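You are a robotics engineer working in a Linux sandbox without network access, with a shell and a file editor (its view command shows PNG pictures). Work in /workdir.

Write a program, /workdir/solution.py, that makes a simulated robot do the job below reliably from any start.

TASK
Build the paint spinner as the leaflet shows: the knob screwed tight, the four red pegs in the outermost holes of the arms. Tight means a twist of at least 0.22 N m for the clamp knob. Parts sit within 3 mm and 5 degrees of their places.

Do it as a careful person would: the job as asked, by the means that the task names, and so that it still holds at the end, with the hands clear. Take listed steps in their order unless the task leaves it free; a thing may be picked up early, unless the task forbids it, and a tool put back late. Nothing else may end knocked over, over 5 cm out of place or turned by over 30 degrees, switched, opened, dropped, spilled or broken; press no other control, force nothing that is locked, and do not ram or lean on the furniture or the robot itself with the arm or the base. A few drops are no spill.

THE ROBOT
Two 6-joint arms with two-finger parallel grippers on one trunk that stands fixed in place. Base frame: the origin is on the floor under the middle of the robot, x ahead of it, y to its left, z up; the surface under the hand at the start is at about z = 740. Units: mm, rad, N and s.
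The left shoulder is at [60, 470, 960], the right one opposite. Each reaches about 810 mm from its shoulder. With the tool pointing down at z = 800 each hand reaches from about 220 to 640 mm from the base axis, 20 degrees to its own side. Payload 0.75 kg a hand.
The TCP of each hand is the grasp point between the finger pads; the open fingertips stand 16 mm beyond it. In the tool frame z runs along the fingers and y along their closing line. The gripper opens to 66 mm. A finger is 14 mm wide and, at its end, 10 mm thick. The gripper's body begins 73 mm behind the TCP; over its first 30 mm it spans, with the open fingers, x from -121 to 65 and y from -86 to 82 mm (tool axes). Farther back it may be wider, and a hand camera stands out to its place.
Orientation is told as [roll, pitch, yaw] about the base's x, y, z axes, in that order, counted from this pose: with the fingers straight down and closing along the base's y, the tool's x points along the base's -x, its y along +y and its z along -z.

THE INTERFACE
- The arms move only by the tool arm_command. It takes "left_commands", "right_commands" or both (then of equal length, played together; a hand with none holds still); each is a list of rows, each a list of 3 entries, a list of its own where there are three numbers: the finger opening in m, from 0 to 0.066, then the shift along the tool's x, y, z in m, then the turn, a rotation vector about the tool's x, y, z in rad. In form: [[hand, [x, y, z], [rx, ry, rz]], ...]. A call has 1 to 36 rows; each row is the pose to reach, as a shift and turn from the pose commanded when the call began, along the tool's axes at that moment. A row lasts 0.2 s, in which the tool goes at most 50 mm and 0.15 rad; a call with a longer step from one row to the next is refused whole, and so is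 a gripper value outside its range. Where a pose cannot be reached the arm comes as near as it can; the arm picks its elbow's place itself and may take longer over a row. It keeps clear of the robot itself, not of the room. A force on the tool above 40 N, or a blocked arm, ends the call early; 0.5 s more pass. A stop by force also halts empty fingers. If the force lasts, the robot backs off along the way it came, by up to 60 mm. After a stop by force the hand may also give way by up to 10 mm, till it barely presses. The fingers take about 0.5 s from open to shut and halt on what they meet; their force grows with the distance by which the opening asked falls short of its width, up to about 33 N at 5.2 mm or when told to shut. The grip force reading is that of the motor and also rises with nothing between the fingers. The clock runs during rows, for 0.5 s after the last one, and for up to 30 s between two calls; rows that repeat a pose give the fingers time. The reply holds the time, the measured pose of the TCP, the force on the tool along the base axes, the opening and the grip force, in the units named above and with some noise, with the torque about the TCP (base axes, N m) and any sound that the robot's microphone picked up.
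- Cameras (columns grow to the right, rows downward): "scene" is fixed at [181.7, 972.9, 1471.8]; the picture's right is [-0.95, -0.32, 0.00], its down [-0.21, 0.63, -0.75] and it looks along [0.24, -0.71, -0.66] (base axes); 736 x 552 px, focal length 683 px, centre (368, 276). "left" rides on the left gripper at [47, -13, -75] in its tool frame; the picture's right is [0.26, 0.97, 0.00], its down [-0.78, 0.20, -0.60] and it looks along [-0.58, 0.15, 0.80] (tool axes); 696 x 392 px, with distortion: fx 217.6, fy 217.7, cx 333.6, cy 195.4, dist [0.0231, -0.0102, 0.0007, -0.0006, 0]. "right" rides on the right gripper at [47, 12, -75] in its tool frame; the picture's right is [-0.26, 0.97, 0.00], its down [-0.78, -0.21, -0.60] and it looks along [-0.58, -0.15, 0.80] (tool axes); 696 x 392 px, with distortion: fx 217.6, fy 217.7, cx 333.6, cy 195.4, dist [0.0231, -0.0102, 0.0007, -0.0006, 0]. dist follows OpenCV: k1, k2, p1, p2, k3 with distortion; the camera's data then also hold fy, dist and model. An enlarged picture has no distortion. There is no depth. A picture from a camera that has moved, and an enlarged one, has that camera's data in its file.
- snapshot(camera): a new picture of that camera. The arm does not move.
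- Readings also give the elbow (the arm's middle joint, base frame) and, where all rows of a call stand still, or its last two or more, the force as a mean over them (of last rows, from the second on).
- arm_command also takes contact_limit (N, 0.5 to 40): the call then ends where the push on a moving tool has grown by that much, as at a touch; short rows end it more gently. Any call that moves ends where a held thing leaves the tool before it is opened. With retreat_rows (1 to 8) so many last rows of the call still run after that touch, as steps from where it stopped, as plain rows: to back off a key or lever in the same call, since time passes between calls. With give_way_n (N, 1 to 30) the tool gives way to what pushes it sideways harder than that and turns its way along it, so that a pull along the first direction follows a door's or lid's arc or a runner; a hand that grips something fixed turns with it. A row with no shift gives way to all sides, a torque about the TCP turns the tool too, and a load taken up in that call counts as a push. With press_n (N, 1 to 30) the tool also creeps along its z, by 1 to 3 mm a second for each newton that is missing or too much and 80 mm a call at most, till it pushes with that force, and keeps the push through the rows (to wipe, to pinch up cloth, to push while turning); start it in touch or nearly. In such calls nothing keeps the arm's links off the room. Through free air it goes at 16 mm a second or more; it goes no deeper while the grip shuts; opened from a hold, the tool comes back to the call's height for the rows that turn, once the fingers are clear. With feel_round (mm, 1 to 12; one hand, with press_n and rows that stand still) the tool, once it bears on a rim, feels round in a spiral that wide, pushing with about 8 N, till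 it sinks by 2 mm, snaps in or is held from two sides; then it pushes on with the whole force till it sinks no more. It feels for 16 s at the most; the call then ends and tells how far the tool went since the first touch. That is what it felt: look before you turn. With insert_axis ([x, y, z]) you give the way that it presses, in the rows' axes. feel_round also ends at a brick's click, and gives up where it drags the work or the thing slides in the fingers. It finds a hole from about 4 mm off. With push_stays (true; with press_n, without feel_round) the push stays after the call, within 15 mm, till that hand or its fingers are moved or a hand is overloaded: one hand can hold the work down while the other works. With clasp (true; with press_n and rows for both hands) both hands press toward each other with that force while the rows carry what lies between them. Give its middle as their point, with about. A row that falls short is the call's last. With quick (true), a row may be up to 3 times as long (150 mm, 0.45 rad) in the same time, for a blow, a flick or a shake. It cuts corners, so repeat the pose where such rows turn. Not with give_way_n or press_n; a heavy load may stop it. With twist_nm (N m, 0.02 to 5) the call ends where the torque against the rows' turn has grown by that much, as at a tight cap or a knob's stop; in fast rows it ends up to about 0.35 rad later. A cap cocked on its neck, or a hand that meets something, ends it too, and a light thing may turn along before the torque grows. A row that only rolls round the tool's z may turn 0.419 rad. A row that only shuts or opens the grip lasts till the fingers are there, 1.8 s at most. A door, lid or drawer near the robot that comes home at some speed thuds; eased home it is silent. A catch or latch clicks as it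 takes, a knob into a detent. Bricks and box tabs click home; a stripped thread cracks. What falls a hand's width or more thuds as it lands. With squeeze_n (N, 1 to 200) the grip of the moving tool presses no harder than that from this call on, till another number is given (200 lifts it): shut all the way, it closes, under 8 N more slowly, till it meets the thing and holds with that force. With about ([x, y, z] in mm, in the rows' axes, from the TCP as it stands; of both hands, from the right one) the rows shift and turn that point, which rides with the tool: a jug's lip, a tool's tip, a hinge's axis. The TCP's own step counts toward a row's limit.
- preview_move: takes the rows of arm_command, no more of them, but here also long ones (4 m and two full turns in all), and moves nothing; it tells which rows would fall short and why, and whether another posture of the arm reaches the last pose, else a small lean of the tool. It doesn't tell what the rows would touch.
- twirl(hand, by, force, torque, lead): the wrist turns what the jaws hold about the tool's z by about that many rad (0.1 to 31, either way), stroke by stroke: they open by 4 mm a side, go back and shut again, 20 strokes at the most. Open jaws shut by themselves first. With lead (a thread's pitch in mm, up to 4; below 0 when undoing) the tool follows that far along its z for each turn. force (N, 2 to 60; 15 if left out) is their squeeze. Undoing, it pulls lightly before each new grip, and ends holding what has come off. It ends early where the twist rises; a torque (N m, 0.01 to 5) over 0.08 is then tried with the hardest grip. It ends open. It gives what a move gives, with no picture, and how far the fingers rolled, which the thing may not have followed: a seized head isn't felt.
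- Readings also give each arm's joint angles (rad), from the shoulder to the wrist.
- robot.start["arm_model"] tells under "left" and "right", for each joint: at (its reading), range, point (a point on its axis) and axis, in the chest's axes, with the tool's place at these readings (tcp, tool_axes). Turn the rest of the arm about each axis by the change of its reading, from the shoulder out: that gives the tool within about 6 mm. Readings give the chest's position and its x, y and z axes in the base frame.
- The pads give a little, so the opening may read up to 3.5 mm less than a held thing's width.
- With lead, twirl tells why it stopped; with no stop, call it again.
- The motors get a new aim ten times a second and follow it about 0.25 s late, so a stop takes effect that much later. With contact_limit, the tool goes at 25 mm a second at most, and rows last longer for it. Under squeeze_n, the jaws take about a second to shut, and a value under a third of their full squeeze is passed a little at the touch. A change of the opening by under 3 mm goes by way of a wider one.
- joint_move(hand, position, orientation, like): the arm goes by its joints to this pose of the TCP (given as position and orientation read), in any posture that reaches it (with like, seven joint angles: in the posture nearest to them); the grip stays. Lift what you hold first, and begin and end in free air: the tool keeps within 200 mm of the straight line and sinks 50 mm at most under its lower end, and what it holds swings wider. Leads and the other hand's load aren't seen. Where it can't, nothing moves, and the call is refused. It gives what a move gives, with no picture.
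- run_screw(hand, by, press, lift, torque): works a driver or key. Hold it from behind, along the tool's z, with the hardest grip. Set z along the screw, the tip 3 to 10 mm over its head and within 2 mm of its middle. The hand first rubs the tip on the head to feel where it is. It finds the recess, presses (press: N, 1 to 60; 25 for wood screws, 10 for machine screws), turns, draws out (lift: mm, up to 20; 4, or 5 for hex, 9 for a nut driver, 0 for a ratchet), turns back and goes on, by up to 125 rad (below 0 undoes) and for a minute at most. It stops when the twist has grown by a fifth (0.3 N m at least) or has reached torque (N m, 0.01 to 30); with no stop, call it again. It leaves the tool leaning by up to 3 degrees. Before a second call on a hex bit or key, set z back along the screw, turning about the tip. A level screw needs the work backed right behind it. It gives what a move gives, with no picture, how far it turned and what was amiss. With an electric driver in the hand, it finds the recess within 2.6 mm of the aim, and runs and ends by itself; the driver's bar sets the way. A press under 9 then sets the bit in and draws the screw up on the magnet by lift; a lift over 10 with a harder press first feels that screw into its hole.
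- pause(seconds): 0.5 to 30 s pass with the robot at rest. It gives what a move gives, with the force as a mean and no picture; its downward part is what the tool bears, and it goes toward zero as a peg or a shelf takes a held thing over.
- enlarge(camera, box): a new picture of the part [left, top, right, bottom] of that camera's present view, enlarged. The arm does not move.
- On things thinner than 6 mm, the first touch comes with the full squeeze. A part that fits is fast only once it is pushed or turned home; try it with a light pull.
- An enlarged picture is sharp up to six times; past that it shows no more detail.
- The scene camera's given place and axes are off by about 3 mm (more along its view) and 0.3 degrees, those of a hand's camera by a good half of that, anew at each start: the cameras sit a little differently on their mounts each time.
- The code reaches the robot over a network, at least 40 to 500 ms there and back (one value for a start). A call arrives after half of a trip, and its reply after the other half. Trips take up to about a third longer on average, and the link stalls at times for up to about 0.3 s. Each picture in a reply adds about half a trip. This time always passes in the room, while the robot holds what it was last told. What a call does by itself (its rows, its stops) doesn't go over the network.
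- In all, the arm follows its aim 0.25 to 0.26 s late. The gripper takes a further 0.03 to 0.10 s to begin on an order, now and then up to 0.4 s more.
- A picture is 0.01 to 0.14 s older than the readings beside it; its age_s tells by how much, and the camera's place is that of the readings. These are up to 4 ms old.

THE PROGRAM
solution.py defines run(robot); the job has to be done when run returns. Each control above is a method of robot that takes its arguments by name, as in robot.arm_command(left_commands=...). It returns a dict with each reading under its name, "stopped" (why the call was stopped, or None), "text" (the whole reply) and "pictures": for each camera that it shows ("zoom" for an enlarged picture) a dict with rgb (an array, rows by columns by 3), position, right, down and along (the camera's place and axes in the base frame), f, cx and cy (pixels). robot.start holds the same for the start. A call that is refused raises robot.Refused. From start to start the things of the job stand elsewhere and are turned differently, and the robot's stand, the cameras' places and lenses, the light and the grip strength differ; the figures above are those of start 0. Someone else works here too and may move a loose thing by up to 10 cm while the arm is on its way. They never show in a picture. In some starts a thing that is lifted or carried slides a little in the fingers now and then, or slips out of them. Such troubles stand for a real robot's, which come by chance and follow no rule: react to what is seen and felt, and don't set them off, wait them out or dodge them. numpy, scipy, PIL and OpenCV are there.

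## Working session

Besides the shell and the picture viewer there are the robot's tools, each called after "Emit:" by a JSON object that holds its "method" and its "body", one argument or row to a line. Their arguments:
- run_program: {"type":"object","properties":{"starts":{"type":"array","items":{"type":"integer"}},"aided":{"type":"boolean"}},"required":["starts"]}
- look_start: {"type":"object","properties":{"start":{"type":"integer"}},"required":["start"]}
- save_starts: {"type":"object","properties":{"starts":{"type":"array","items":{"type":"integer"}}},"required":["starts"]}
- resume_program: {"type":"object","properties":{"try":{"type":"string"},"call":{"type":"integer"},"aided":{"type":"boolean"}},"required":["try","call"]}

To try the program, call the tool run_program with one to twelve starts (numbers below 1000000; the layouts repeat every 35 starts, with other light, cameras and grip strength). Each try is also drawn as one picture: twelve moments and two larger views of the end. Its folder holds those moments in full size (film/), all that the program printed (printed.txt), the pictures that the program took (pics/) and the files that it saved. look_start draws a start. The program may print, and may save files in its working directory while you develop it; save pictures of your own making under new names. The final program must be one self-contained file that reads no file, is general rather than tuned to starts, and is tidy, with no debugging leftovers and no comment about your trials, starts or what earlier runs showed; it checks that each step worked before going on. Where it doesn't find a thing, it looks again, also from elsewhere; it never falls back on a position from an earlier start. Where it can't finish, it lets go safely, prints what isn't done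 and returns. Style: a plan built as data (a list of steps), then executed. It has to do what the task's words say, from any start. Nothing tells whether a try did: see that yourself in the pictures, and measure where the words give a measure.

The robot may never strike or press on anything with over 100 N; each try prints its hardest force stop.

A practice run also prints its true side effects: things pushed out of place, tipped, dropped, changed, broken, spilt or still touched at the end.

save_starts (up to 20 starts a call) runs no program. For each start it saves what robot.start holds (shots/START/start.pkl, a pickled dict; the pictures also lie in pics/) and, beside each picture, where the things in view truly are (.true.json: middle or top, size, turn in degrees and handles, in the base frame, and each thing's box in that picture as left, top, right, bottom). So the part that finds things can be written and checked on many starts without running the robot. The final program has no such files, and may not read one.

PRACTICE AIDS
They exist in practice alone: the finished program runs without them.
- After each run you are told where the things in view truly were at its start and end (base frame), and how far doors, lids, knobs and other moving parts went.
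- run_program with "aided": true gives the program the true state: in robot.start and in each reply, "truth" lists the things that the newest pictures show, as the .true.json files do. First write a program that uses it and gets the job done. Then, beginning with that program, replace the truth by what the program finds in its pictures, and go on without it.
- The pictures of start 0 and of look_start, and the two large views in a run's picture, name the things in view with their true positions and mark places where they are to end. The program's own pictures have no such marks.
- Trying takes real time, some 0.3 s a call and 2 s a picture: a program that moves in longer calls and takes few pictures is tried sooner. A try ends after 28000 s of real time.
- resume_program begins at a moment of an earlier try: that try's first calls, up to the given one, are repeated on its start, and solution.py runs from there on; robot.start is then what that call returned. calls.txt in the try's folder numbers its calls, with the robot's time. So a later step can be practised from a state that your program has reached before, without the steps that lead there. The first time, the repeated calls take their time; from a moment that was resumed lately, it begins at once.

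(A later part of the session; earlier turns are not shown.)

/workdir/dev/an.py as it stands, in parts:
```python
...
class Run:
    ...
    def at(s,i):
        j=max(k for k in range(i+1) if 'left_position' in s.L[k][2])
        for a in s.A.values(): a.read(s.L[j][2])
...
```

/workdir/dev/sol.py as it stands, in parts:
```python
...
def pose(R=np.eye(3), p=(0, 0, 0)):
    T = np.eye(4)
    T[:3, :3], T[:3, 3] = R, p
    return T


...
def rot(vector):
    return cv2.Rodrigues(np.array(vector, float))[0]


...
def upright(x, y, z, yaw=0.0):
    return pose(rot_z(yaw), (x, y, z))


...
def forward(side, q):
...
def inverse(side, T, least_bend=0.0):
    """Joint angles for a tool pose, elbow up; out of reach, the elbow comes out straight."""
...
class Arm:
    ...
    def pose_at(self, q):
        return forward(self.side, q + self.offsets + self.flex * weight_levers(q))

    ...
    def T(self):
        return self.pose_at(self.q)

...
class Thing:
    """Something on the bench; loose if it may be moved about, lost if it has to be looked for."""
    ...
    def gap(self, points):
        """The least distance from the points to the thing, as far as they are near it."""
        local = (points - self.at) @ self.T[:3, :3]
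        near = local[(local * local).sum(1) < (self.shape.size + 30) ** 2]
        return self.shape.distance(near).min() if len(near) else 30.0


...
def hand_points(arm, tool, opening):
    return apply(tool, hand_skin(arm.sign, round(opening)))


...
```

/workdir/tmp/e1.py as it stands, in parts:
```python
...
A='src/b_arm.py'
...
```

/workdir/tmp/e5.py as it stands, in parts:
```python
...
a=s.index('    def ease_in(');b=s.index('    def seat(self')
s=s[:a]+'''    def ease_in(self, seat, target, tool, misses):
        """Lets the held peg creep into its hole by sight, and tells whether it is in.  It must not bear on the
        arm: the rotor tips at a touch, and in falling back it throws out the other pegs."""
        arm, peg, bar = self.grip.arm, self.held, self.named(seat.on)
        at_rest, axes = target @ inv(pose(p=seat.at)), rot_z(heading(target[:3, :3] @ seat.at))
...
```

```bash
cd /workdir; cat src/m_builder.py
```

```text
# ---------------------------------------------------------------- the steps

TIGHT = 0.35
STROKE = 2.4


@dataclasses.dataclass(frozen=True)
class Seat:
    """A part's place: on which part and where in that one's axes, how far above it the two
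    first meet, the ways it may be turned, and what is to be seen of that part if not all of it."""
    part: str
    on: str
    at: tuple
    depth: float
    yaws: tuple = (0.0,)
    sight: str = ""


class Builder(Hands):
    """The steps of the job.  One hand works on the spinner; the other passes it parts and holds the arms still."""

    def __init__(self, robot):
        super().__init__(robot)
        self.worker, self.coming = None, []

    def carry(self, thing, pick, put):
        self.take(thing, pick)
        self.lift()
        self.stand(put)

    def put_aside(self, thing, keep_out, depth=0):
        """Moves a loose part out of the way, to where the working hand can take it later."""
        onward = {grip: cost for grip, cost in any_grip(thing.name, [self.worker]).items() if cost < 0.3}
        _, pick, put = stopover(thing, onward, self.arms, self.but(thing), [] if thing.name == "bowl" else self.coming,
                                keep_out, HANDOVER * (1, self.worker.sign))
        if not pick.grip or pick.blockers and depth > 1:
            raise Trouble(f"the {thing.name} cannot be put aside")
        if pick.blockers:
            self.clear_for(pick, keep_out, depth + 1)
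            self.put_aside(thing, keep_out, depth + 1)
        else:
            self.carry(thing, pick, put)

    def clear_for(self, pick, keep_out=(), depth=0):
        for thing in pick.blockers:
            self.put_aside(thing, [*keep_out, hand_points(pick.grip.arm, pick.tool, pick.grip.opening)], depth)

    def make_room(self):
        """Has the foot stand where both hands reach it, with room round it for the bowl."""
        self.find_lost()
        foot = self.named("foot")
        self.worker = min(self.arms, key=lambda arm: norm(SHOULDER[arm.side] - self.named("bowl").at))
        site, blockers = choose_site(foot, self.worker, self.but(foot))
        self.coming = [Thing("bowl", shifted(site, 22 * UP))]
        fixed = [thing for thing in self.things if not thing.loose] + self.coming
        blockers += [thing for thing in self.but(foot, self.named("bowl"), *blockers)
                     if thing.loose and plan_gap(site[:3, 3], thing.skin) < 260
                     and cheapest(thing.T, any_grip(thing.name, self.arms), fixed, True).cost > 2.5]
        for thing in sorted(blockers, key=lambda thing: -thing.shape.size):
            self.put_aside(thing, [np.vstack([foot.skin, apply(site, foot.shape.skin)])])
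        if norm(site[:2, 3] - foot.at[:2]) > 1:
            self.slide(foot, site[:3, 3])
        else:
            self.find(foot)
        if norm(site[:2, 3] - foot.at[:2]) > 15:
            raise Trouble("the foot is not where it should be")
        foot.T, foot.loose = upright(*foot.at[:2], BOARD_Z), False

    def slide(self, foot, site):
        """Draws the foot over the board by its boss, without bearing down on it."""
        way = np.r_[site[:2] - foot.at[:2], 0]
        pick = cheapest(foot.T, any_grip("foot", self.arms), self.but(foot), way=way)
        if not pick.grip:
            raise Trouble("the foot is out of reach")
        self.clear_for(pick, [np.vstack([foot.skin, foot.skin + way])])
        self.take(foot, pick)
        arm = pick.grip.arm
        goal = arm.T[:3, 3] + np.r_[site[:2] - foot.at[:2], 0]
        for _ in range(int(norm(way) / 10) + 12):
            short = np.r_[goal[:2] - arm.T[:2, 3], 0]
            if norm(short) < 6:
                break
            ease = np.clip(0.25 * (arm.force[2] + 3), -2, 4) * (arm.T[2, 3] < goal[2] + 4)
            arm.nudge(min(norm(short), 10) * unit(short) + ease * UP)
        self.let_go()
        self.check_resting(foot, self.picture(arm, foot, foot.at))

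    def ways_onto(self, seat):
        """The grips that can hold a part on its seat, each with the best way to do so."""
        parent = self.named(seat.on)
        others = [thing for thing in self.but(parent) if thing.name != seat.part or not thing.loose]
        goals = [parent.T @ upright(*seat.at, yaw) for yaw in seat.yaws]
        if seat.part == "peg":
            hole = goals[0][:3, 3]
            ends = seatings("peg", goals, [self.worker], others, functools.partial(peg_sight, hole, unit(hole - parent.at)))
        else:
            ends = seatings(seat.part, goals, self.arms, others)
        if not ends:
            raise Trouble(f"no hand reaches the place of the {seat.part}")
        return ends

    def next_move(self, seat, offers):
        """Which part to pick up for a seat and how, and where to stand it first if no one grip serves at both ends.
        What has fallen into the bowl comes first, while there is most room for the fingers."""
        picks = {thing: cheapest(thing.T, offers, self.but(thing), True)
                 for thing in self.things if thing.name == seat.part and thing.loose}
        site = self.named(seat.on).at
        for thing in sorted(picks, key=lambda thing: (thing.at[2] < BOARD_Z + 20, picks[thing].cost, norm(thing.at - site))):
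            if picks[thing].cost > min(offers.values()) + MOVE_COST:
                cost, first, stop = stopover(thing, offers, self.arms, self.but(thing))
                if cost + MOVE_COST < picks[thing].cost:
                    return thing, first, stop
            if picks[thing].grip:
                return thing, picks[thing], None
        raise Trouble(f"the {seat.part} is out of reach")

    def uncover(self, name):
        """If such a part has fallen into the bowl, turns the crossed arms till a hand can get down to it."""
        under = [thing for thing in self.things if thing.name == name and self.in_bowl(thing.at) and thing.at[2] < BOARD_Z + 50]
        rotor = [thing for thing in self.things if thing.name in ROTOR and not thing.loose]
        for thing in under if self.named("orange arm") in rotor else ():
            for _ in range(6):
                turn = best_turn(thing, self.arms, self.but(thing, *rotor), rotor)
                if turn is None:
                    break
                if abs(turn) < 0.01:
                    return
                self.push_rotor(np.clip(turn, -0.9, 0.9), rotor)

    def push_rotor(self, turn, rotor):
        """Turns the rotor by pushing on the side of an arm with the shut fingertips."""
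        arm, axis, way = self.worker, self.named("blue arm").T, np.sign(turn)
        paths = [[axis @ pose(rot_z(k * np.pi / 2 + a)) @ tool_pose((58, -14.4 * way, 8.5), yaw) @ pose(p=-PAD)
                  for a in np.linspace(-0.17 * way, turn, int(abs(turn) / 0.035) + 6)] for k in range(4) for yaw in (0, np.pi)]
        path = min(paths, key=lambda path: max(arm.strain(T) for T in path[::3] + path[-1:]))
        self.travel(arm, shifted(path[0], 70 * UP))
        arm.fingers(0, squeeze_n=200)
        arm.settle(shifted(path[0], 14 * UP), 1.5, 3)
        arm.settle(path[0], 1.5, 3, 4)
        arm.follow(path)
        arm.move(path[-5], 3)
        arm.move(shifted(arm.T, 60 * UP), 10)
        for thing in rotor:
            thing.T = axis @ pose(rot_z(turn)) @ inv(axis) @ thing.T
        self.look_at_rotor()

    def fit_part(self, seat):
        """Brings a part to its seat."""
        if self.named("foot").loose:
            self.make_room()
        self.find_lost()
        for _ in range(8):
            self.check_time()
            self.uncover(seat.part)
            ends = self.ways_onto(seat)
            thing, pick, stop = self.next_move(seat, {grip: end.cost for grip, end in ends.items()})
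            if sits(thing.T, self.place_of(seat)):
                thing.T, thing.loose = turned_like(self.place_of(seat), np.eye(4), thing.T, 0.0), False
            elif pick.blockers:
                self.clear_for(pick)
            elif stop:
                self.carry(thing, pick, stop)
            else:
                self.take(thing, pick)
                self.lift()
                self.seat(seat, ends[pick.grip])
            if not thing.loose:
                self.coming = []
                return
        raise Trouble(f"the {seat.part} could not be brought to its place")

    def empty_holes(self, seats):
        """Looks at each hole, from several sides if need be, and for any peg that has come out;
        gives the seats that are empty or, before those, any at which a peg stands askew."""
        middle, unseen, empty, views = self.named("hub").at + 45 * UP, list(seats), [], []
        unsure = [thing for thing in self.things if thing.name == "peg" and (thing.lost or thing.at[2] > middle[2] - 25)]
        while unseen and len(views) < 4:
            views += self.lookout(middle, views, [self.worker]) or [self.snapshot(self.worker)]
            view = self.closeup(self.worker, middle, 115)
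            if self.locate(KNOB_HOME, [view], turn=0.8) is None:
                continue
            for seat in [seat for seat in unseen if view.shows(apply(self.place_of(seat), [20 * UP]))[0]]:
                place = self.place_of(seat)
                if view.redness(place) < 0.2:
                    unseen.remove(seat)
                    empty.append(seat)
                elif unsure:
                    peg = min(unsure, key=lambda peg: norm(peg.at - place[:3, 3]))
                    near = self.closeup(self.worker, apply(place, 15 * UP), 50)
                    if self.seen_on(seat, peg, near, self.recheck(seat, near, place)):
                        unseen.remove(seat)
                        unsure.remove(peg)
        for peg in unsure:
            peg.loose = peg.lost = True
        self.find_lost()
        blocked = [seat for seat in unseen for peg in unsure if norm(peg.at - self.place_of(seat)[:3, 3]) < 30]
        if unseen and not blocked + empty:
            raise Trouble("not all the holes can be made out")
        return blocked or empty

    def fit_pegs(self, seats):
        """Fills the holes, the most awkward first, till a look shows a peg in each."""
        for _ in range(10):
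            empty = self.empty_holes(seats)
            if not empty:
                return
            self.fit_part(max(empty, key=lambda seat: min(end.cost for end in self.ways_onto(seat).values())))
        raise Trouble("the pegs do not stay in")

    def look_at_rotor(self):
        """Measures how the crossed arms stand; they turn freely."""
        arm, hub = self.worker, self.named("hub")
        self.travel(arm, self.over_knob(0.0, 135))
        arm.fingers(WIDE_OPEN)
        if self.locate(KNOB_HOME, [self.closeup(arm, hub.at + 40 * UP, 115)], turn=0.8) is None:
            raise Trouble("the arms are not seen")

    def over_knob(self, roll, height):
        """The working hand straight over the hub, its wrist rolled by this much."""
        at = self.named("hub").at
        return tool_pose(at + height * UP, heading(at - SHOULDER[self.worker.side]) - roll)

    def brake_pose(self):
        """Where the other hand, astride the bowl's wall, stands in the way of the arms, and the way outward
        from there; None if an arm is where the finger has to go."""
        arm, bowl, options = self.worker.partner, self.named("bowl"), []
        home = heading(SHOULDER[arm.side] - bowl.at)
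        for turn, way in itertools.product(np.arange(-0.6, 0.61, 0.075), (-1, 1)):
            tip = apply(bowl.T, 48 * UP) + 84 * rot_z(home + turn)[:, 0]
            T = tool_pose(tip, home + turn + np.pi, 0.67) @ pose(rot_z(way * np.pi / 2)) @ pose(p=(-2.5, -way * 33, -16))
            points = hand_points(arm, T, WIDE_OPEN)
            room = min(self.named(name).gap(points) for name in ("blue arm", "orange arm"))
            options.append((arm.strain(T) + turn ** 2 + (8 / max(room, 0.1)) ** 2 + (way == arm.sign), T, rot_z(home + turn)[:, 0]))
        cost, T, out = min(options, key=lambda option: option[0])
        return (T, out) if cost < 12 else None

    def reach_knob(self, roll):
        """Puts the open fingers round the knob; gives the hand's pose."""
        arm = self.worker
        arm.move(self.over_knob(roll, 110))
        self.locate(KNOB_HOME, [self.closeup(arm, self.named("knob").at, 60)])
        arm.fingers(46)
        arm.settle(self.over_knob(roll, 66), speed=6)
        return self.over_knob(roll, 66)

    def leave_knob(self):
        self.worker.fingers(50, squeeze_n=200)
        self.worker.move(shifted(self.worker.T, 60 * UP), 10, free=False)

    def make_way_for_brake(self):
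        """Turns the rotor by its knob till the other hand can get between the arms."""
        for _ in range(4):
            self.look_at_rotor()
            found = self.brake_pose()
            if found:
                return found
            self.reach_knob(-0.3)
            self.worker.fingers(0, squeeze_n=15)
            self.roll(0.6, 0.04, 3.0)
            self.leave_knob()
        raise Trouble("the other hand cannot reach the arms")

    def roll(self, by, step, sink=0.0, **options):
        """Rolls the working hand about its own axis; gives how far it went."""
        arm, count = self.worker, int(abs(by) / step) + 1
        before = arm.q[5]
        arm.send([[arm.opening / 1000, [0, 0, sink * s / 1000], [0, 0, by * s]] for s in np.arange(1, count + 1) / count], **options)
        return arm.q[5] - before

    def tighten(self):
        """Screws the knob home in strokes while the other hand stops the arms, then pulls it tight."""
        arm, helper, knob, hub = self.worker, self.worker.partner, self.named("knob"), self.named("hub")
        brake, out = self.make_way_for_brake()
        centre = self.reach_knob(np.clip(wrap(heading(hub.at - SHOULDER[arm.side]) - heading(-out)), -0.9, 0.9) - STROKE / 2)
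        helper.fingers(WIDE_OPEN)
        self.travel(helper, shifted(brake, 90 * UP + 150 * out), alone=False)
        helper.move(shifted(brake, 90 * UP + 30 * out), 15)
        helper.settle(shifted(brake, 40 * UP), tries=2)
        helper.settle(brake, 1.0, 3, 5)
        helper.relax()
        try:
            self.screw(centre, brake)
        finally:
            self.leave_knob()
            helper.move(shifted(brake, 60 * UP), 8, free=False)
            helper.move(shifted(brake, 90 * UP + 150 * out), 15)
        knob.T = self.place_of(KNOB_HOME)
        self.look_at_rotor()
        arm.move(self.over_knob(0.0, 95), 15)
        self.check_seated(arm, knob, KNOB_HOME, knob.T)

    def screw(self, centre, brake):
        arm, helper = self.worker, self.worker.partner
        first = arm.joints(centre)[5]

        def regrip(squeeze):
            arm.fingers(46)
            self.roll(first - arm.q[5], 0.4)
            if norm(arm.T[:3, 3] - centre[:3, 3]) > 1.0:
                arm.settle(centre, tries=3)
                arm.relax()
            if abs(helper.T[2, 3] - brake[2, 3]) > 2:
                helper.nudge(0.5 * (brake[2, 3] - helper.T[2, 3]) * UP)
            arm.fingers(0, squeeze_n=squeeze)
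            if abs(arm.width - 33) > 4:
                raise Trouble("the knob is not between the fingers")

        short = 0
        for stroke in range(26):
            regrip(15)
            sink = 3.0 if stroke < 2 else 0.0
            short = short + 1 if self.roll(STROKE, 0.25, sink, twist_nm=0.2) < 1.0 else 0
            if short == 2:
                break
        else:
            raise Trouble("the knob does not come home")
        firm = 0
        for _ in range(6):
            regrip(200)
            self.roll(1.0, 0.03, twist_nm=TIGHT)
            firm = firm + 1 if "torque" in (arm.stopped or "") else 0
            if firm == 2:
                return
        raise Trouble("the knob does not get tight")

    def withdraw(self):
        for arm in self.arms:
            self.park(arm)

    def free_hand(self):
        """Sets down what is still in the fingers; where it comes to rest has to be seen."""
        if not self.held:
            return
        thing, arm = self.held, self.grip.arm
        thing.lost = True
        if arm.fingers(0, squeeze_n=200) < 1.2:
            thing.T, self.held = arm.T @ self.in_hand, None
            arm.move(shifted(arm.T, 30 * UP), 10)
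            return
        tool = turned_like(thing.T, inv(self.in_hand), arm.T, 0.0)
        if arm.T[2, 3] > tool[2, 3] + 30 or not thing.on_bench:
            arm.move(shifted(arm.T, 40 * UP), 3, free=False)
            tool = stopover(thing, any_grip(thing.name, self.arms), self.arms, self.but(thing), held=self.grip)[2].tool
            if tool is None:
                raise Trouble(f"there is no room to set the {thing.name} down")
            self.travel(arm, shifted(tool, 50 * UP), sag=30)
        self.lower(tool, 40, 3)
        self.let_go()

    def give_up(self):
        """Leaves the bench safe: nothing in the fingers and the hands away."""
        for action in (self.free_hand, self.withdraw):
            with contextlib.suppress(Trouble, self.robot.Refused):
                action()


KNOB_HOME = Seat("knob", "orange arm", (0, 0, 12), 0)
PLAN = [
    ("find the parts", Builder.survey),
    ("stand the foot within reach", Builder.make_room),
    ("put the bowl on the foot", Builder.fit_part, Seat("bowl", "foot", (0, 0, 22), 14)),
    ("put the bearing on the spindle", Builder.fit_part, Seat("bearing", "foot", (0, 0, 36), 26, sight="spindle")),
    ("put the hub on the bearing", Builder.fit_part, Seat("hub", "foot", (0, 0, 40), 22, sight="spindle")),
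    ("lay the blue arm on the hub", Builder.fit_part, Seat("blue arm", "hub", (0, 0, 30), 23, (0, np.pi / 2))),
    ("lay the orange arm across it", Builder.fit_part, Seat("orange arm", "blue arm", (0, 0, 0), 17, (np.pi / 2,))),
    ("set the knob on the stud", Builder.fit_part, Seat("knob", "orange arm", (0, 0, 19), 4)),
    ("screw the knob tight", Builder.tighten),
    ("put the pegs in the outermost holes", Builder.fit_pegs,
     [Seat("peg", arm, (x, 0, 1), 11) for arm in ("blue arm", "orange arm") for x in (-92, 92)]),
    ("take the hands away", Builder.withdraw),
]


def run(robot):
    builder = Builder(robot)
    for number, (title, action, *details) in enumerate(PLAN):
        for _ in range(8):
            try:
                builder.free_hand()
                action(builder, *details)
                break
            except (Trouble, robot.Refused) as trouble:
                print(f"{title}: {trouble}")
        else:
            builder.give_up()
            print("not done:", "; ".join(step[0] for step in PLAN[number:]))
            return
```

```bash
cd /workdir; cat src/b_arm.py; cat dev/tr.sh dev/an.py
```

```text
# ---------------------------------------------------------------- arms

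SHOULDER = {"left": np.array([60.0, 470, 960]), "right": np.array([60.0, -470, 960])}
ELBOW = np.array([59.55, 0, 300])
FOREARM = 300.0
HAND = 199.7
JOINT_LOW = np.array([-3.0, -1.75, 0.36, -1.5, 0.2, -2.8])
JOINT_HIGH = np.array([3.0, 1.2, 3.0, 1.5, 2.1, 2.8])
BODY_EDGE = np.array([150.0, 860.0])  # x and z of the upper front edge of the robot's own frame
LAG_GAIN = np.array([0.5, 0.6, 0.45, 0.45, 0.35, 0.35])
WIDE_OPEN = 66.0
# A joint that friction holds still creeps toward its command.  The share of that lead which it makes up in one
# call, and the longest lead, over its friction, at which it does not break loose with a jerk:
CREEP_RATE = np.array([0.2, 0.08, 0.27, 0.2, 0.33, 0.2])
CREEP_LEAD = np.array([0.8, 0.56, 0.55, 0.8, 0.6, 0.0])


def forward(side, q):
    R = rot_z(q[0]) @ rot_y(q[1])
    p = SHOULDER[side] + R @ ELBOW
    R = R @ rot_y(q[2])
    p = p + R[:, 2] * FOREARM
    R = R @ rot_z(q[3]) @ rot_y(q[4]) @ rot_z(q[5])
    return pose(R, p + R[:, 2] * HAND)


def inverse(side, T, least_bend=0.0):
    """Joint angles for a tool pose, elbow up; out of reach, the elbow comes out straight."""
    wrist = T[:3, 3] - HAND * T[:3, 2] - SHOULDER[side]
    upper, kink = norm(ELBOW), np.arctan2(ELBOW[0], ELBOW[2])
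    bend = np.arccos(np.clip((wrist @ wrist - upper ** 2 - FOREARM ** 2) / (2 * upper * FOREARM), -1, np.cos(least_bend)))
    lift = (np.arctan2(np.hypot(wrist[0], wrist[1]), wrist[2])
            - np.arctan2(FOREARM * np.sin(bend), upper + FOREARM * np.cos(bend)))
    M = (rot_z(heading(wrist)) @ rot_y(lift + bend)).T @ T[:3, :3]
    return np.array([heading(wrist), lift - kink, bend + kink, np.arctan2(M[1, 2], M[0, 2]),
                     np.arccos(np.clip(M[2, 2], -1, 1)), np.arctan2(M[2, 1], -M[2, 0])])


def weight_levers(q):
    """How far out the weight hangs from each joint, roughly and from a middle posture, in m."""
    hand = 0.1 * np.sin(q[1] + q[2] + q[4])
    fore = 0.2 * np.sin(q[1] + q[2]) + hand / 2
    return np.array([0, 0.25 * np.sin(q[1] + 0.2) + fore - 0.3, fore - 0.2, 0.1 * np.sin(q[3]), hand, 0])


def usual_lag(q, way):
    """By how much the joints trail their command, from weight and friction, when moving that way."""
    levers = weight_levers(q)
    sag = np.array([0, 7.0, 3.5, 0, 0, 0]) + np.array([0, 45, 68, 0, 136, 0]) * levers
    friction = np.array([1.5, 17.5 + 40 * levers[1], 4.5, 1.5, 3.0, 3.0])
    return (way * friction - sag) / 1000


def read_pose(reply, side):
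    R = Rotation.from_euler("xyz", reply[side + "_orientation"]).as_matrix() @ FINGERS_DOWN
    return pose(R, reply[side + "_position"])


class Arm:
    """One arm, moved in true poses: joint offsets, sag and friction are made up for."""

    def __init__(self, robot, side):
        self.robot, self.side = robot, side
        self.sign = 1 if side == "left" else -1
        self.offsets = np.zeros(6)
        self.flex = np.zeros(6)
        self.given_mount = inv(read_pose(robot.start, side)) @ camera_pose(robot.start["pictures"][side])
        self.mount = self.given_mount
        self.opening = WIDE_OPEN
        self.partner = None
        self.read(robot.start)
        self.take_up()
        self.extra_lag, self.lead = np.zeros((2, 6)), np.zeros(6)

    def read(self, reply):
        self.q = inverse(self.side, read_pose(reply, self.side))
        self.width = reply[self.side + "_opening"]
        self.force = np.array(reply.get(self.side + "_mean force", reply[self.side + "_contact_force"]))
        self.stopped = reply["stopped"]
        self.reply = reply

    def pose_at(self, q):
        return forward(self.side, q + self.offsets + self.flex * weight_levers(q))

    @property
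    def T(self):
        return self.pose_at(self.q)

    def joints(self, T):
        q = inverse(self.side, T, 0.12) - self.offsets
        return q - self.flex * weight_levers(q)

    def strain(self, T):
        """How awkward a tool pose is, by the stretch of the elbow and the twist of the wrist; inf out of reach."""
        q = self.joints(T)
        if np.any(q < JOINT_LOW) or np.any(q > JOINT_HIGH):
            return np.inf
        if T[0, 3] < 400:
            points = apply(forward(self.side, q), hand_skin(self.sign, WIDE_OPEN)[::5])
            if np.hypot(*np.maximum(points[:, ::2] - BODY_EDGE, 0).T).min() < 27:
                return np.inf
        return (max(0.0, 0.8 - q[2]) / 0.25) ** 2 + (q[3] / 1.5) ** 2 + (q[5] / 3.2) ** 4

    def send(self, rows, **options):
        self.read(self.robot.arm_command(**{self.side + "_commands": rows}, **options))
        self.command = self.command @ pose(rot(rows[-1][2]), 1000 * np.array(rows[-1][1]))
        self.partner.read(self.reply)
        if self.stopped:
            self.take_up()
            self.partner.take_up()
        elif "out of reach" in self.reply["text"]:
            wanted, self.command = self.command, forward(self.side, self.q + usual_lag(self.q, 0))
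            if norm(wanted[:3, 3] - self.command[:3, 3]) > 25:
                raise Trouble(f"the {self.side} hand falls short of its aim")

    def take_up(self):
        """Notes that the robot has made the measured pose the commanded one."""
        self.command = forward(self.side, self.q)

    def resync(self):
        """In free air: commands the present pose outright, so that the command is known exactly."""
        T = forward(self.side, self.q + usual_lag(self.q, 0))
        with contextlib.suppress(self.robot.Refused):
            self.read(self.robot.joint_move(
                hand=self.side, position=list(T[:3, 3]), like=list(self.reply[self.side + "_joint angles"]),
                orientation=list(Rotation.from_matrix(T[:3, :3] @ FINGERS_DOWN).as_euler("xyz"))))
            self.command = forward(self.side, self.q) if self.stopped else T
            self.extra_lag[:] = 0

    def aim(self, joint_rows):
        """Commands these joint angles, a row each."""
        for part in np.array_split(joint_rows, -(-len(joint_rows) // 36)):
            moves = [inv(self.command) @ forward(self.side, q) for q in part]
            self.send([[self.opening / 1000, list(D[:3, 3] / 1000), list(rotvec(D))] for D in moves])
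            if self.stopped:
                raise Trouble(f"the {self.side} hand was stopped: {self.stopped}")

    def nudge(self, shift):
        """Shifts the command as it stands, and with it the push on whatever the hand holds."""
        self.aim([inverse(self.side, shifted(self.command, s * shift)) for s in (0.5, 1, 1)])

    def relax(self):
        """Aims at the middle of the joints' play, so that the tool neither presses nor creeps off."""
        self.aim([self.q + usual_lag(self.q, 0) + self.extra_lag.mean(0)] * 2)
        self.lead = np.zeros(6)

    def creep(self, shift, axes):
        """Lets the relaxed arm creep toward a shift along some axes, above all along the first: slowly but smoothly.
        How far it sinks tells what lead the shoulder truly has."""
        most, start = CREEP_LEAD * (usual_lag(self.q, 1) - usual_lag(self.q, 0)), self.T[:3, 3]
        moves = np.array([self.pose_at(self.q + turn)[:3, 3] - start for turn in np.diag(most * CREEP_RATE)])
        weighted = axes * (3, 1, 1)
        share = lsq_linear(np.vstack([(moves @ weighted).T, 0.1 * np.eye(6)]), np.r_[axes @ shift @ weighted, 0 * most], (-1, 1)).x
        self.aim([inverse(self.side, self.command) + share * most - self.lead] * 12)
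        share[1] += 0.35 * np.clip((self.T[2, 3] - start[2] - share @ moves[:, 2]) / moves[1, 2], -0.8, 0.8)
        self.lead = share * most * (1 - CREEP_RATE)

    def follow(self, path, free=True):
        """Runs along true poses, a row each.  In free air it learns how the joints trail."""
        start = q = self.q
        aims, way = [inverse(self.side, self.command)], np.zeros(6)
        lag = aims[0] - q
        for T in path:
            step = self.joints(T) - q
            q = q + step
            way = np.clip(way + step / 0.002, -1, 1)
            wanted = usual_lag(q, np.sign(step)) + np.where(step > 0, *self.extra_lag)
            lag = lag + (wanted - lag) * np.minimum(abs(step) / 0.002, 1)
            D = inv(forward(self.side, aims[-1])) @ forward(self.side, q + lag)
            aims += list(np.linspace(aims[-1], q + lag, 2 + int(max(norm(D[:3, 3]) / 45, norm(rotvec(D)) / 0.13)))[1:])
        self.aim(aims[1:] + aims[-1:])
        if abs(self.q - start).max() > 0.3:
            self.extra_lag *= 0.5
        elif free:
            learnt = LAG_GAIN * np.clip(q - self.q, -0.012, 0.012)
            self.extra_lag += [learnt * np.clip(way, 0.25, 1), learnt * np.clip(-way, 0.25, 1)]

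    def line(self, start, goal, speed):
        """Poses on the straight way from start to goal, eased at both ends; speed is in mm a row."""
        q0, q1 = inverse(self.side, start), inverse(self.side, goal)
        turn = max(norm(rotvec(inv(start) @ goal)), abs(q1[5] - q0[5]))
        rows = max(norm(goal[:3, 3] - start[:3, 3]) / speed, turn / min(0.12, speed * 0.006))
        count = int(np.ceil(rows)) + (2 if rows > 2 else 0) or 1
        pace = np.minimum(np.minimum(np.arange(1, count + 1), np.arange(count, 0, -1)), 3.0)
        path = []
        for s in np.cumsum(pace) / pace.sum():
            R = start[:3, :3] @ rot(rotvec(inv(start) @ goal) * s)
            if turn > 1.5:
                R = forward(self.side, q0 + s * (q1 - q0))[:3, :3]
            path.append(pose(R, start[:3, 3] + s * (goal[:3, 3] - start[:3, 3])))
        return path

    def move(self, goal, speed=30.0, free=True):
        self.follow(self.line(self.T, goal, speed), free)

    def settle(self, goal, within=0.7, tries=5, speed=8.0):
        """Moves to goal and corrects till the readings agree with it."""
        for _ in range(tries):
            self.move(goal, speed)
            if norm(self.T[:3, 3] - goal[:3, 3]) < within:
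                break

    def fingers(self, opening, **options):
        self.opening = float(np.clip(opening, 0, WIDE_OPEN))
        self.send([[self.opening / 1000, [0, 0, 0], [0, 0, 0]]] * 2, **options)
        return self.width
#!/bin/bash
# tr.sh RUN a b : trace lines with call numbers a..b, repeated fits folded
awk -v a=$2 -v b=$3 '$1>=a && $1<=b' /workdir/runs/$1/trace.txt | cut -c1-170 | awk '{k=$1" "$4; if($3=="fit"){ if(k==p) next; p=k}; $2=""; print}' | sed 's/\[ /[/g'
import sys;sys.path.insert(0,'/workdir/dev')
from sol import *
import pickle,os,time,glob
from tfit import draw,sheet
np.set_printoptions(precision=1,suppress=True,linewidth=200)
class R:pass
exec(open('/workdir/dev/rec.py').read())
class Run:
    def __init__(s,name):
        s.dir=d=glob.glob(f'/workdir/runs/{name}')[0];s.L=list(_read(d+'/log.pkl'));s.F=pickle.load(open(d+'/fits.pkl','rb')) if os.path.exists(d+'/fits.pkl') else []
        r=R();r.start=_unpack(s.L[0][2]);s.B=Builder(r);s.A={a.side:a for a in s.B.arms}
        if not os.path.exists(d+'/calib.pkl'):
            V=[s.view(i) for i in range(1,38) if s.L[i][0]=='snapshot'][:16];calibrate(s.B.arms,V);pickle.dump([(a.offsets,a.flex,a.mount) for a in s.B.arms],open(d+'/calib.pkl','wb'))
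        for a,c in zip(s.B.arms,pickle.load(open(d+'/calib.pkl','rb'))): a.offsets,a.flex,a.mount=c
    def at(s,i):
        j=max(k for k in range(i+1) if 'left_position' in s.L[k][2])
        for a in s.A.values(): a.read(s.L[j][2])
    def view(s,i):
        s.at(i);n,k,r=s.L[i];return View(list(_unpack(r)['pictures'].values())[0],s.A[k['camera']])
    def truth(s,i,name,at):
        t=[t for t in s.L[i][2].get('truth',[]) if name.split()[0] in t['name'] and ('holder' in t['name'])==(name=='holder') and ('board' in t['name'])==(name=='board')]
        return min(t,key=lambda t:norm(np.array(t['centre'])-at)) if t else None
    def fits(s,a,b,names=None,least=0):
        for n,name,g,T,q,v in s.F:
            if a<=n<=b and name in KINDS and (not names or name in names) and q>=least:
                c=apply(T,(0,0,SHAPES[name].skin[:,2].max()/2));t=s.truth(n,name,c)
                print(n,name,'%.2f'%q,'d',T[:3,3]-g[:3,3],'tilt %.1f'%np.degrees(angle(T[:3,2],UP)),*(['err',c-t['centre'],'t',t['tilt']] if t else []),len(v))
    def pic(s,i,name=None,k=-1,which=3,size=(696,392)):
        f=[x for x in s.F if x[0]==i and (name is None or x[1]==name)];f=[f[k]] if name else list({x[1]:x for x in sorted(f,key=lambda x:x[4])}.values())
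        im=draw(s.view(i),[(SHAPES[x[1]],x[which],()) for x in f],size);cv2.putText(im,str(i),(4,16),0,.55,(0,255,255),2);return im
```

```bash
cd /workdir/dev; cat calls.py; ./tr.sh 036_start30 135 230 | head -120
```

```text
import pickle,sys
exec(open('/workdir/dev/rec.py').read());L=list(_read(f'/workdir/runs/{sys.argv[1]}/log.pkl'));a=int(sys.argv[2]) if len(sys.argv)>2 else 0;b=int(sys.argv[3]) if len(sys.argv)>3 else len(L)
for i,(n,k,r) in list(enumerate(L))[max(a,1):b]:
    h='left' if 'left_commands' in k or k.get('hand')=='left' else 'right'
    print(i,n[:4],(h[0],r[h+'_position'],r[h+'_opening'],r[h+'_contact_force'],r['stopped'] or '') if h+'_position' in r else k.get('camera'))
135  check_seated bowl[334. 261. 768.] bowl(0, 0, 22)
136  fit bowl 0.82 d [-0.1 -0.4 -0.4] tilt 0.2
136  sits True [-0.1 -0.4 -0.4] tilt 0.3
136  seen_on True colour 0.00
136  free_hand
136  fit_part bearing(0, 0, 36)
136  sits False [183.6 68.9 -34.4] tilt 0.1
136  take bearing[517. 330. 748.] l0/0.00(0.5)@[517. 330.]
140  fit bearing 0.86 d [-0.1 0.4 -0.6] tilt 0.2
143  fit bearing 0.98 d [-0.3 0.1 1. ] tilt 0.1
146  fit bearing 0.97 d [0.1 0.1 1.2] tilt 0.1
151  seat bearing(0, 0, 36) l0/0.00(0.5)@[334. 261.]
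151  line_up bearing(0, 0, 36)
152  TROUBLE the left hand was stopped: stopped in row 23 (left hand): the held thing left the tool; the commanded pose is now the measured one
152  free_hand
154  fit_part bearing(0, 0, 36)
154  find bearing[431. 300. 874.]
154  lookout
158  fit bearing 0.63 d [0.3 -0.5 -0.2] tilt 0.0
158  lookout
162  fit bearing 0.24 d [-0.4 -6.7 -0.9] tilt 2.6
162  lookout
166  fit bearing 0.20 d [-6.4 -7.3 -0.5] tilt 6.3
166  lookout
171  fit bearing 0.20 d [-7. 3.7 -0.8] tilt 6.0
171  sits False [130.1 58.4 -35.7] tilt 0.1
171  take bearing[464. 320. 746.] l0/0.45(9.3)@[464. 320.]
175  fit bearing 0.84 d [1.1 0.4 1.2] tilt 0.6
178  fit bearing 0.89 d [0.3 -0.5 0.8] tilt 0.2
181  fit bearing 0.96 d [0.8 0.1 1.4] tilt 0.7
189  seat bearing(0, 0, 36) l0/0.45(1.7)@[334. 261.]
189  line_up bearing(0, 0, 36)
190  TROUBLE the left hand was stopped: stopped in row 17 (left hand): the force on the tool passed its limit at 43 N (the readings are from after the stop); the
190  free_hand
209  lower off [-0.8 -1.3 2.9] F [-0.1 1.1 11.7] w 29.8
212  fit_part bearing(0, 0, 36)
212  find bearing[537. 308. 748.]
212  lookout
216  fit bearing 0.93 d [0. 0.3 1.1] tilt 0.0
216  lookout
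220  fit bearing 0.90 d [0.8 -0.2 0.8] tilt 0.2
220  sits False [202.2 48.4 -35.2] tilt 0.2
220  take bearing[536. 310. 747.] l0/0.00(0.5)@[536. 310.]
224  fit bearing 0.81 d [-0.5 -0.4 1. ] tilt 0.5
227  fit bearing 0.98 d [-0.2 -0.5 1.4] tilt 0.1
230  fit bearing 0.97 d [-0.1 0.1 1.4] tilt 0.1
```

```bash
cd /workdir; cat runs/036_start30/printed.txt | head -40; ls runs/036_start30 runs/036_start30/film; cat src/e_shapes.py | sed -n 1,200p
```

```text
put the bearing on the spindle: the left hand was stopped: stopped in row 23 (left hand): the held thing left the tool; the commanded pose is now the measured one
put the bearing on the spindle: the left hand was stopped: stopped in row 17 (left hand): the force on the tool passed its limit at 43 N (the readings are from after the stop); the commanded pose is now the measured one
put the bearing on the spindle: the left hand was stopped: stopped in row 23 (left hand): the force on the tool passed its limit at 44 N (the readings are from after the stop); the commanded pose is now the measured one
put the bearing on the spindle: the left hand was stopped: stopped in row 24 (left hand): the force on the tool passed its limit at 42 N (the readings are from after the stop); the commanded pose is now the measured one
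put the bearing on the spindle: the left hand was stopped: stopped in row 21 (left hand): the held thing left the tool; the commanded pose is now the measured one
put the bearing on the spindle: the left hand was stopped: stopped in row 7 (left hand): the held thing left the tool; the commanded pose is now the measured one
put the bearing on the spindle: the left hand was stopped: stopped in row 24 (left hand): the force on the tool passed its limit at 42 N (the readings are from after the stop); the commanded pose is now the measured one
put the bearing on the spindle: the left hand was stopped: stopped in row 24 (left hand): the force on the tool passed its limit at 40 N (the readings are from after the stop); the commanded pose is now the measured one
not done: put the bearing on the spindle; put the hub on the bearing; lay the blue arm on the hub; lay the orange arm across it; set the knob on the stud; screw the knob tight; put the pegs in the outermost holes; take the hands away
runs/036_start30:
calib.pkl
calls.txt
film
film.png
fits.pkl
log.pkl
pics
printed.txt
solution.py
trace.txt

runs/036_start30/film:
00_0s.png
01_24s.png
02_58s.png
03_114s.png
04_146s.png
05_184s.png
06_250s.png
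07_321s.png
08_398s.png
09_493s.png
10_647s.png
11_772s.png


# ---------------------------------------------------------------- shapes

def slab_span(start, step, low, high):
    """The stretch of t in which start + t * step lies between low and high."""
    step = np.where(abs(step) < 1e-9, 1e-9, step)
    a, b = (low - start) / step, (high - start) / step
    return np.minimum(a, b), np.maximum(a, b)


def circle_span(start, step, radius):
    """The stretch of t in which start + t * step lies in a circle round the origin."""
    a, b = (step * step).sum(1) + 1e-12, (start * step).sum(1)
    root = np.sqrt(np.maximum(b * b - a * ((start * start).sum(1) - radius ** 2), 0))
    return (-b - root) / a, (-b + root) / a


def circle(x, y, z, radius, spacing):
    """Points on a level circle, and its direction at each."""
    a = np.linspace(0, 2 * np.pi, max(10, int(2 * np.pi * radius / spacing)), endpoint=False)
    return np.c_[x + radius * np.cos(a), y + radius * np.sin(a), z + 0 * a], np.c_[-np.sin(a), np.cos(a), 0 * a]


def segment(a, b, spacing):
    """Points on a line, and its direction at each."""
    a, b = np.array(a, float), np.array(b, float)
    count = max(1, int(norm(b - a) / spacing))
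    return a + (np.arange(count)[:, None] + 0.5) / count * (b - a), np.tile(unit(b - a), (count, 1))


def steps(low, high, spacing):
    return np.linspace(low, high, int(np.ceil((high - low) / spacing)) + 1)


class Shape:
    """A solid of boxes (low, high) and rounds (z0, z1, radius, bore) about its z, with the edges
    that pictures show of it: rings (x, y, z, radius), flanks of cones (z0, z1, r0, r1) and lines."""

    def __init__(self, boxes=(), rounds=(), rings=(), flanks=(), lines=(), spacing=5.0):
        self.boxes = [np.sort(np.array(box, float), axis=0) for box in boxes]
        self.rounds, self.rings, self.flanks, self.lines = rounds, rings, flanks, lines
        skin = [np.array(line, float) for line in lines]
        for low, high in self.boxes:
            grid = np.array(list(itertools.product(*(steps(a, b, spacing) for a, b in zip(low, high)))))
            skin.append(grid[(np.isclose(grid, low) | np.isclose(grid, high)).any(1)])
        for z0, z1, radius, _ in rounds:
            skin += [circle(0, 0, z, radius, spacing)[0] for z in steps(z0, z1, spacing)]
        self.skin = np.vstack(skin)
        self.size = np.linalg.norm(self.skin, axis=1).max()
        self.radius = np.linalg.norm(self.skin[:, :2], axis=1).max()

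    def distance(self, points):
        """How far each point is from the solid; below zero inside it."""
        radial = np.hypot(points[:, 0], points[:, 1])
        beyond = [np.maximum(low - points, points - high) for low, high in self.boxes]
        beyond += [np.c_[np.maximum(radial - radius, bore - radial if bore else -np.inf),
                         np.maximum(z0 - points[:, 2], points[:, 2] - z1)] for z0, z1, radius, bore in self.rounds]
        return np.min([np.linalg.norm(np.maximum(d, 0), axis=1) + np.minimum(d.max(1), 0) for d in beyond], axis=0)

    def hides(self, points, eye, margin):
        """Whether the solid, grown by margin, stands between each point and the eye."""
        step, hidden = eye - points, np.zeros(len(points), bool)
        for low, high in self.boxes:
            enter, leave = slab_span(points, step, low - margin, high + margin)
            hidden |= np.minimum(leave.min(1), 1) > np.maximum(enter.max(1), 0)
        for z0, z1, radius, bore in self.rounds:
            a, b = slab_span(points[:, 2], step[:, 2], z0 - margin, z1 + margin)
            c, d = circle_span(points[:, :2], step[:, :2], radius + margin)
            enter, leave = np.maximum(np.maximum(a, c), 0), np.minimum(np.minimum(b, d), 1)
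            c, d = circle_span(points[:, :2], step[:, :2], max(bore - margin, 0) if bore else 0)
            hidden |= (leave > enter) & ((enter < c) | (leave > d))
        return hidden

    def edges(self, eye, spacing):
        """Points on the edges that face the eye, and the edge's direction at each."""
        parts = [circle(*ring, spacing) for ring in self.rings] + [segment(a, b, spacing) for a, b in self.lines]
        for z0, z1, r0, r1 in self.flanks:
            graze = (r0 + (r1 - r0) * (eye[2] - z0) / (z1 - z0)) / max(norm(eye[:2]), 1e-6)
            for sign in (-1, 1) if abs(graze) < 0.95 else ():
                out = rot_z(heading(eye) + sign * np.arccos(graze))[:, 0]
                parts.append(segment(r0 * out + z0 * UP, r1 * out + z1 * UP, spacing))
        points, directions = (np.vstack(part) for part in zip(*parts))
        seen = ~self.hides(points, eye, -0.3)
        return points[seen], directions[seen]


@functools.lru_cache(maxsize=None)
def hand_skin(sign, opening):
    """Points on the hand, in its tool axes: rail, camera, rear bracket, the fingers in slices, motor and wrist."""
    boxes = [((-35, -86, -103), (33, 86, -73)), ((22, -28 * sign, -97), (66, 4 * sign, -71)), ((-121, -32, -140), (-40, 32, -96))]
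    for way, z in itertools.product((-1, 1), steps(-73, 16, 5)):
        x0, x1, inner, outer = (np.interp(-z, -FINGER[:, 0], FINGER[:, k]) for k in (1, 2, 3, 4))
        boxes.append(((x0, way * (opening / 2 + inner), z), (x1, way * (opening / 2 + outer + 0.5), z)))
    farther = [((-42, -32, -140), (25, 32, -73)), ((-40, -40, -235), (40, 40, -140))]
    return np.vstack([Shape(boxes, spacing=10.0).skin, Shape(farther, spacing=16.0).skin])


def plan_gap(points, cloud):
    """How far each point lies outside the outline of a cloud of points, seen from above."""
    sides = ConvexHull(cloud[:, :2]).equations
    return (points[..., :2] @ sides[:, :2].T + sides[:, 2]).max(-1)
```

```bash
cd /workdir/dev; cat > t30.py <<'E'
from an import *
r=Run('036_start30')
def show(i,side='left'):
    r.at(i-1);a=r.A[side];T0=a.T;raw=forward(side,a.q)
    rows=r.L[i][1][side+'_commands']
    bowl=Thing('bowl',upright(334,261,768))
    for k,row in enumerate(rows):
        q=inverse(side,raw@pose(rot(row[2]),1000*np.array(row[1])));T=a.pose_at(q)
        pts=hand_points(a,T,a.width)
        print(k+1,T[:3,3],np.round(q,2),'gap %.1f'%bowl.gap(pts),'low %.0f'%pts[:,2].min(),'fore',forward(side,q)[:3,3]-200*forward(side,q)[:3,2])
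    r.at(i);print('end',a.T[:3,3],a.force,r.L[i][2]['text'][:300])
show(152);show(190)
E
python t30.py
```

```text
1 [516.5 334.  786.5] [-0.3  0.7  1.5 -0.1  1.  -1.1] gap 12.6 low 770 fore [521.8 343.1 985.8]
2 [516.3 334.1 796.4] [-0.3  0.7  1.5 -0.1  1.  -1.1] gap 19.3 low 780 fore [521.8 343.1 995.7]
3 [516.5 334.  811.5] [-0.3  0.6  1.5 -0.1  1.  -1.1] gap 32.9 low 795 fore [ 521.9  343.1 1010.8]
4 [516.6 334.  826.5] [-0.3  0.6  1.5 -0.1  1.1 -1.1] gap 30.0 low 810 fore [ 522.1  343.  1025.8]
5 [516.8 333.9 841.6] [-0.3  0.6  1.5 -0.1  1.1 -1.1] gap 30.0 low 825 fore [ 522.2  343.  1040.9]
6 [516.9 333.9 856.7] [-0.3  0.6  1.5 -0.1  1.1 -1.1] gap 30.0 low 840 fore [ 522.4  342.9 1056. ]
7 [517.1 333.8 871.7] [-0.3  0.5  1.4 -0.1  1.2 -1.1] gap 30.0 low 856 fore [ 522.5  342.9 1071.1]
8 [517.1 333.8 881.8] [-0.3  0.5  1.4 -0.1  1.2 -1.1] gap 30.0 low 866 fore [ 522.6  342.9 1081.1]
9 [517.2 333.8 886.8] [-0.3  0.5  1.4 -0.1  1.2 -1.1] gap 30.0 low 871 fore [ 522.6  342.9 1086.2]
10 [512.8 332.2 884.1] [-0.3  0.5  1.4 -0.1  1.2 -1.1] gap 30.0 low 868 fore [ 518.7  341.1 1083.5]
11 [507.4 330.  884. ] [-0.3  0.5  1.5 -0.1  1.2 -1.1] gap 30.0 low 868 fore [ 513.4  338.9 1083.4]
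12 [499.3 326.8 883.9] [-0.3  0.5  1.5 -0.1  1.2 -1. ] gap 30.0 low 868 fore [ 505.4  335.5 1083.3]
13 [491.2 323.5 883.7] [-0.3  0.5  1.5 -0.1  1.2 -0.9] gap 30.0 low 868 fore [ 497.4  332.2 1083.2]
14 [483.1 320.3 883.6] [-0.3  0.4  1.6 -0.1  1.1 -0.8] gap 30.0 low 867 fore [ 489.4  328.8 1083.1]
15 [475.1 317.  883.5] [-0.3  0.4  1.6 -0.1  1.1 -0.8] gap 23.4 low 867 fore [ 481.5  325.5 1083. ]
16 [467.  313.8 883.4] [-0.3  0.4  1.6 -0.1  1.1 -0.7] gap 17.2 low 867 fore [ 473.5  322.2 1083. ]
17 [458.9 310.5 883.3] [-0.4  0.4  1.7 -0.1  1.1 -0.6] gap 15.4 low 867 fore [ 465.5  318.8 1082.9]
18 [450.8 307.3 883.2] [-0.4  0.4  1.7 -0.1  1.1 -0.6] gap 15.2 low 867 fore [ 457.6  315.5 1082.8]
19 [442.7 304.  883.2] [-0.4  0.3  1.7 -0.1  1.1 -0.5] gap 15.2 low 867 fore [ 449.6  312.2 1082.8]
20 [434.6 300.8 883.1] [-0.4  0.3  1.8 -0.1  1.1 -0.4] gap 15.7 low 867 fore [ 441.6  308.8 1082.8]
21 [426.5 297.5 883.1] [-0.4  0.3  1.8 -0.1  1.1 -0.3] gap 19.2 low 867 fore [ 433.6  305.5 1082.8]
22 [418.4 294.3 883.1] [-0.4  0.3  1.8 -0.1  1.1 -0.3] gap 24.6 low 867 fore [ 425.7  302.2 1082.8]
23 [410.4 291.  883. ] [-0.5  0.3  1.8 -0.1  1.1 -0.2] gap 31.1 low 867 fore [ 417.7  298.9 1082.8]
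24 [402.3 287.8 883. ] [-0.5  0.2  1.9 -0.1  1.1 -0.1] gap 38.0 low 867 fore [ 409.8  295.6 1082.8]
25 [394.2 284.5 883. ] [-0.5  0.2  1.9 -0.1  1.  -0.1] gap 45.0 low 867 fore [ 401.8  292.3 1082.8]
26 [386.1 281.3 883.1] [-0.5  0.2  1.9 -0.1  1.   0. ] gap 52.0 low 867 fore [ 393.8  289.  1082.8]
27 [378.  278.  883.1] [-0.5  0.2  1.9 -0.1  1.   0.1] gap 59.4 low 867 fore [ 385.9  285.7 1082.9]
28 [372.6 275.9 883.1] [-0.5  0.2  1.9 -0.1  1.   0.1] gap 64.3 low 867 fore [ 380.6  283.5 1082.9]
29 [369.9 274.8 883.1] [-0.5  0.2  1.9 -0.1  1.   0.1] gap 66.8 low 867 fore [ 377.9  282.4 1082.9]
30 [367.  276.2 861.6] [-0.5  0.2  2.  -0.1  1.   0.1] gap 58.2 low 845 fore [ 380.6  280.5 1061.2]
31 [366.4 276.4 852.1] [-0.5  0.3  2.  -0.1  1.   0.1] gap 53.9 low 836 fore [ 380.   280.6 1051.6]
32 [366.4 276.4 852.1] [-0.5  0.3  2.  -0.1  1.   0.1] gap 53.9 low 836 fore [ 380.   280.6 1051.6]
end [433.  300.1 891.5] [-4.2  2.4 -0.6] time_s: 257.4
left_position: [433.5, 299.3, 891.4]
left_orientation: [-0.044, 0.011, 0.001]
left_contact_force: [-4.2, 2.4, -0.6]
left_moment: [0.04, 0.0, -0.03]
left_opening: 0.0
left_grasp_force: 25.4
left_joint angles: [0.407, 0.291, 0.0, 1.763, 0.051, 1.08, 0.384]
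left_elbow: [190.6, 412.1, 1227
1 [464.8 321.6 794.6] [-0.2  0.7  1.5 -0.4  1.2  2.3] gap 6.6 low 776 fore [532.5 392.8 972.5]
2 [466.7 321.4 805.2] [-0.2  0.7  1.5 -0.4  1.3  2.3] gap 8.2 low 787 fore [533.5 392.6 983.6]
3 [466.8 321.3 819.9] [-0.2  0.7  1.5 -0.4  1.3  2.2] gap 8.3 low 801 fore [533.5 392.5 998.3]
4 [466.8 321.3 834.5] [-0.2  0.6  1.5 -0.4  1.3  2.2] gap 8.3 low 816 fore [ 533.4  392.5 1012.9]
5 [466.8 321.3 849.1] [-0.2  0.6  1.5 -0.4  1.4  2.2] gap 8.2 low 831 fore [ 533.4  392.4 1027.5]
6 [466.7 321.2 863.7] [-0.2  0.6  1.5 -0.4  1.4  2.2] gap 8.1 low 845 fore [ 533.3  392.3 1042.1]
7 [466.6 321.2 878.2] [-0.2  0.6  1.5 -0.4  1.4  2.2] gap 14.8 low 860 fore [ 533.2  392.3 1056.7]
8 [466.6 321.2 888. ] [-0.2  0.5  1.4 -0.4  1.4  2.2] gap 23.6 low 870 fore [ 533.2  392.3 1066.5]
9 [466.6 321.2 892.8] [-0.2  0.5  1.4 -0.4  1.5  2.2] gap 28.0 low 874 fore [ 533.1  392.2 1071.4]
10 [459.8 314.7 890. ] [-0.2  0.5  1.5 -0.4  1.4  2.2] gap 21.2 low 872 fore [ 527.3  385.8 1068.3]
11 [452.1 308.5 889.9] [-0.2  0.5  1.5 -0.4  1.4  2.2] gap 19.7 low 871 fore [ 519.5  379.5 1068.2]
12 [440.4 299.1 889.7] [-0.2  0.5  1.6 -0.4  1.4  2.2] gap 19.2 low 871 fore [ 507.8  369.9 1068. ]
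13 [428.7 289.7 889.5] [-0.2  0.5  1.6 -0.5  1.4  2.1] gap 23.4 low 871 fore [ 496.1  360.4 1067.9]
14 [417.  280.3 889.3] [-0.3  0.4  1.6 -0.5  1.3  2.1] gap 32.1 low 871 fore [ 484.3  350.9 1067.9]
15 [405.4 270.9 889.2] [-0.3  0.4  1.7 -0.5  1.3  2.1] gap 40.8 low 871 fore [ 472.6  341.4 1067.8]
16 [393.7 261.5 889.1] [-0.3  0.4  1.7 -0.5  1.3  2.1] gap 49.1 low 871 fore [ 460.9  331.9 1067.8]
17 [382.1 252.1 889.1] [-0.4  0.3  1.8 -0.5  1.3  2.1] gap 56.7 low 871 fore [ 449.2  322.4 1067.9]
18 [370.4 242.7 889.1] [-0.4  0.3  1.8 -0.5  1.2  2. ] gap 63.2 low 871 fore [ 437.5  312.9 1067.9]
19 [362.7 236.4 889.1] [-0.4  0.3  1.8 -0.5  1.2  2. ] gap 66.8 low 871 fore [ 429.7  306.6 1068. ]
20 [358.8 233.3 889.2] [-0.4  0.3  1.8 -0.5  1.2  2. ] gap 68.3 low 871 fore [ 425.8  303.4 1068. ]
21 [355. 235. 864.] [-0.4  0.4  1.8 -0.5  1.2  2. ] gap 51.6 low 845 fore [ 429.5  301.4 1041.3]
22 [354.6 235.1 856.1] [-0.4  0.4  1.8 -0.5  1.2  2.1] gap 45.2 low 837 fore [ 429.1  301.6 1033.4]
23 [354.6 235.1 856.1] [-0.4  0.4  1.8 -0.5  1.2  2.1] gap 45.2 low 837 fore [ 429.1  301.6 1033.4]
end [434.  278.  914.8] [ 2.1  0.5 -0.4] time_s: 344.7
left_position: [437.9, 276.6, 918.3]
left_orientation: [0.108, -0.438, -2.249]
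left_contact_force: [2.1, 0.5, -0.4]
left_moment: [-0.08, -0.16, 0.04]
left_opening: 29.8
left_grasp_force: 31.9
left_joint angles: [0.269, 0.342, 0.0, 1.658, 0.468, 1.253, -2.131]
left_elbow: [211.3, 430.9,
```

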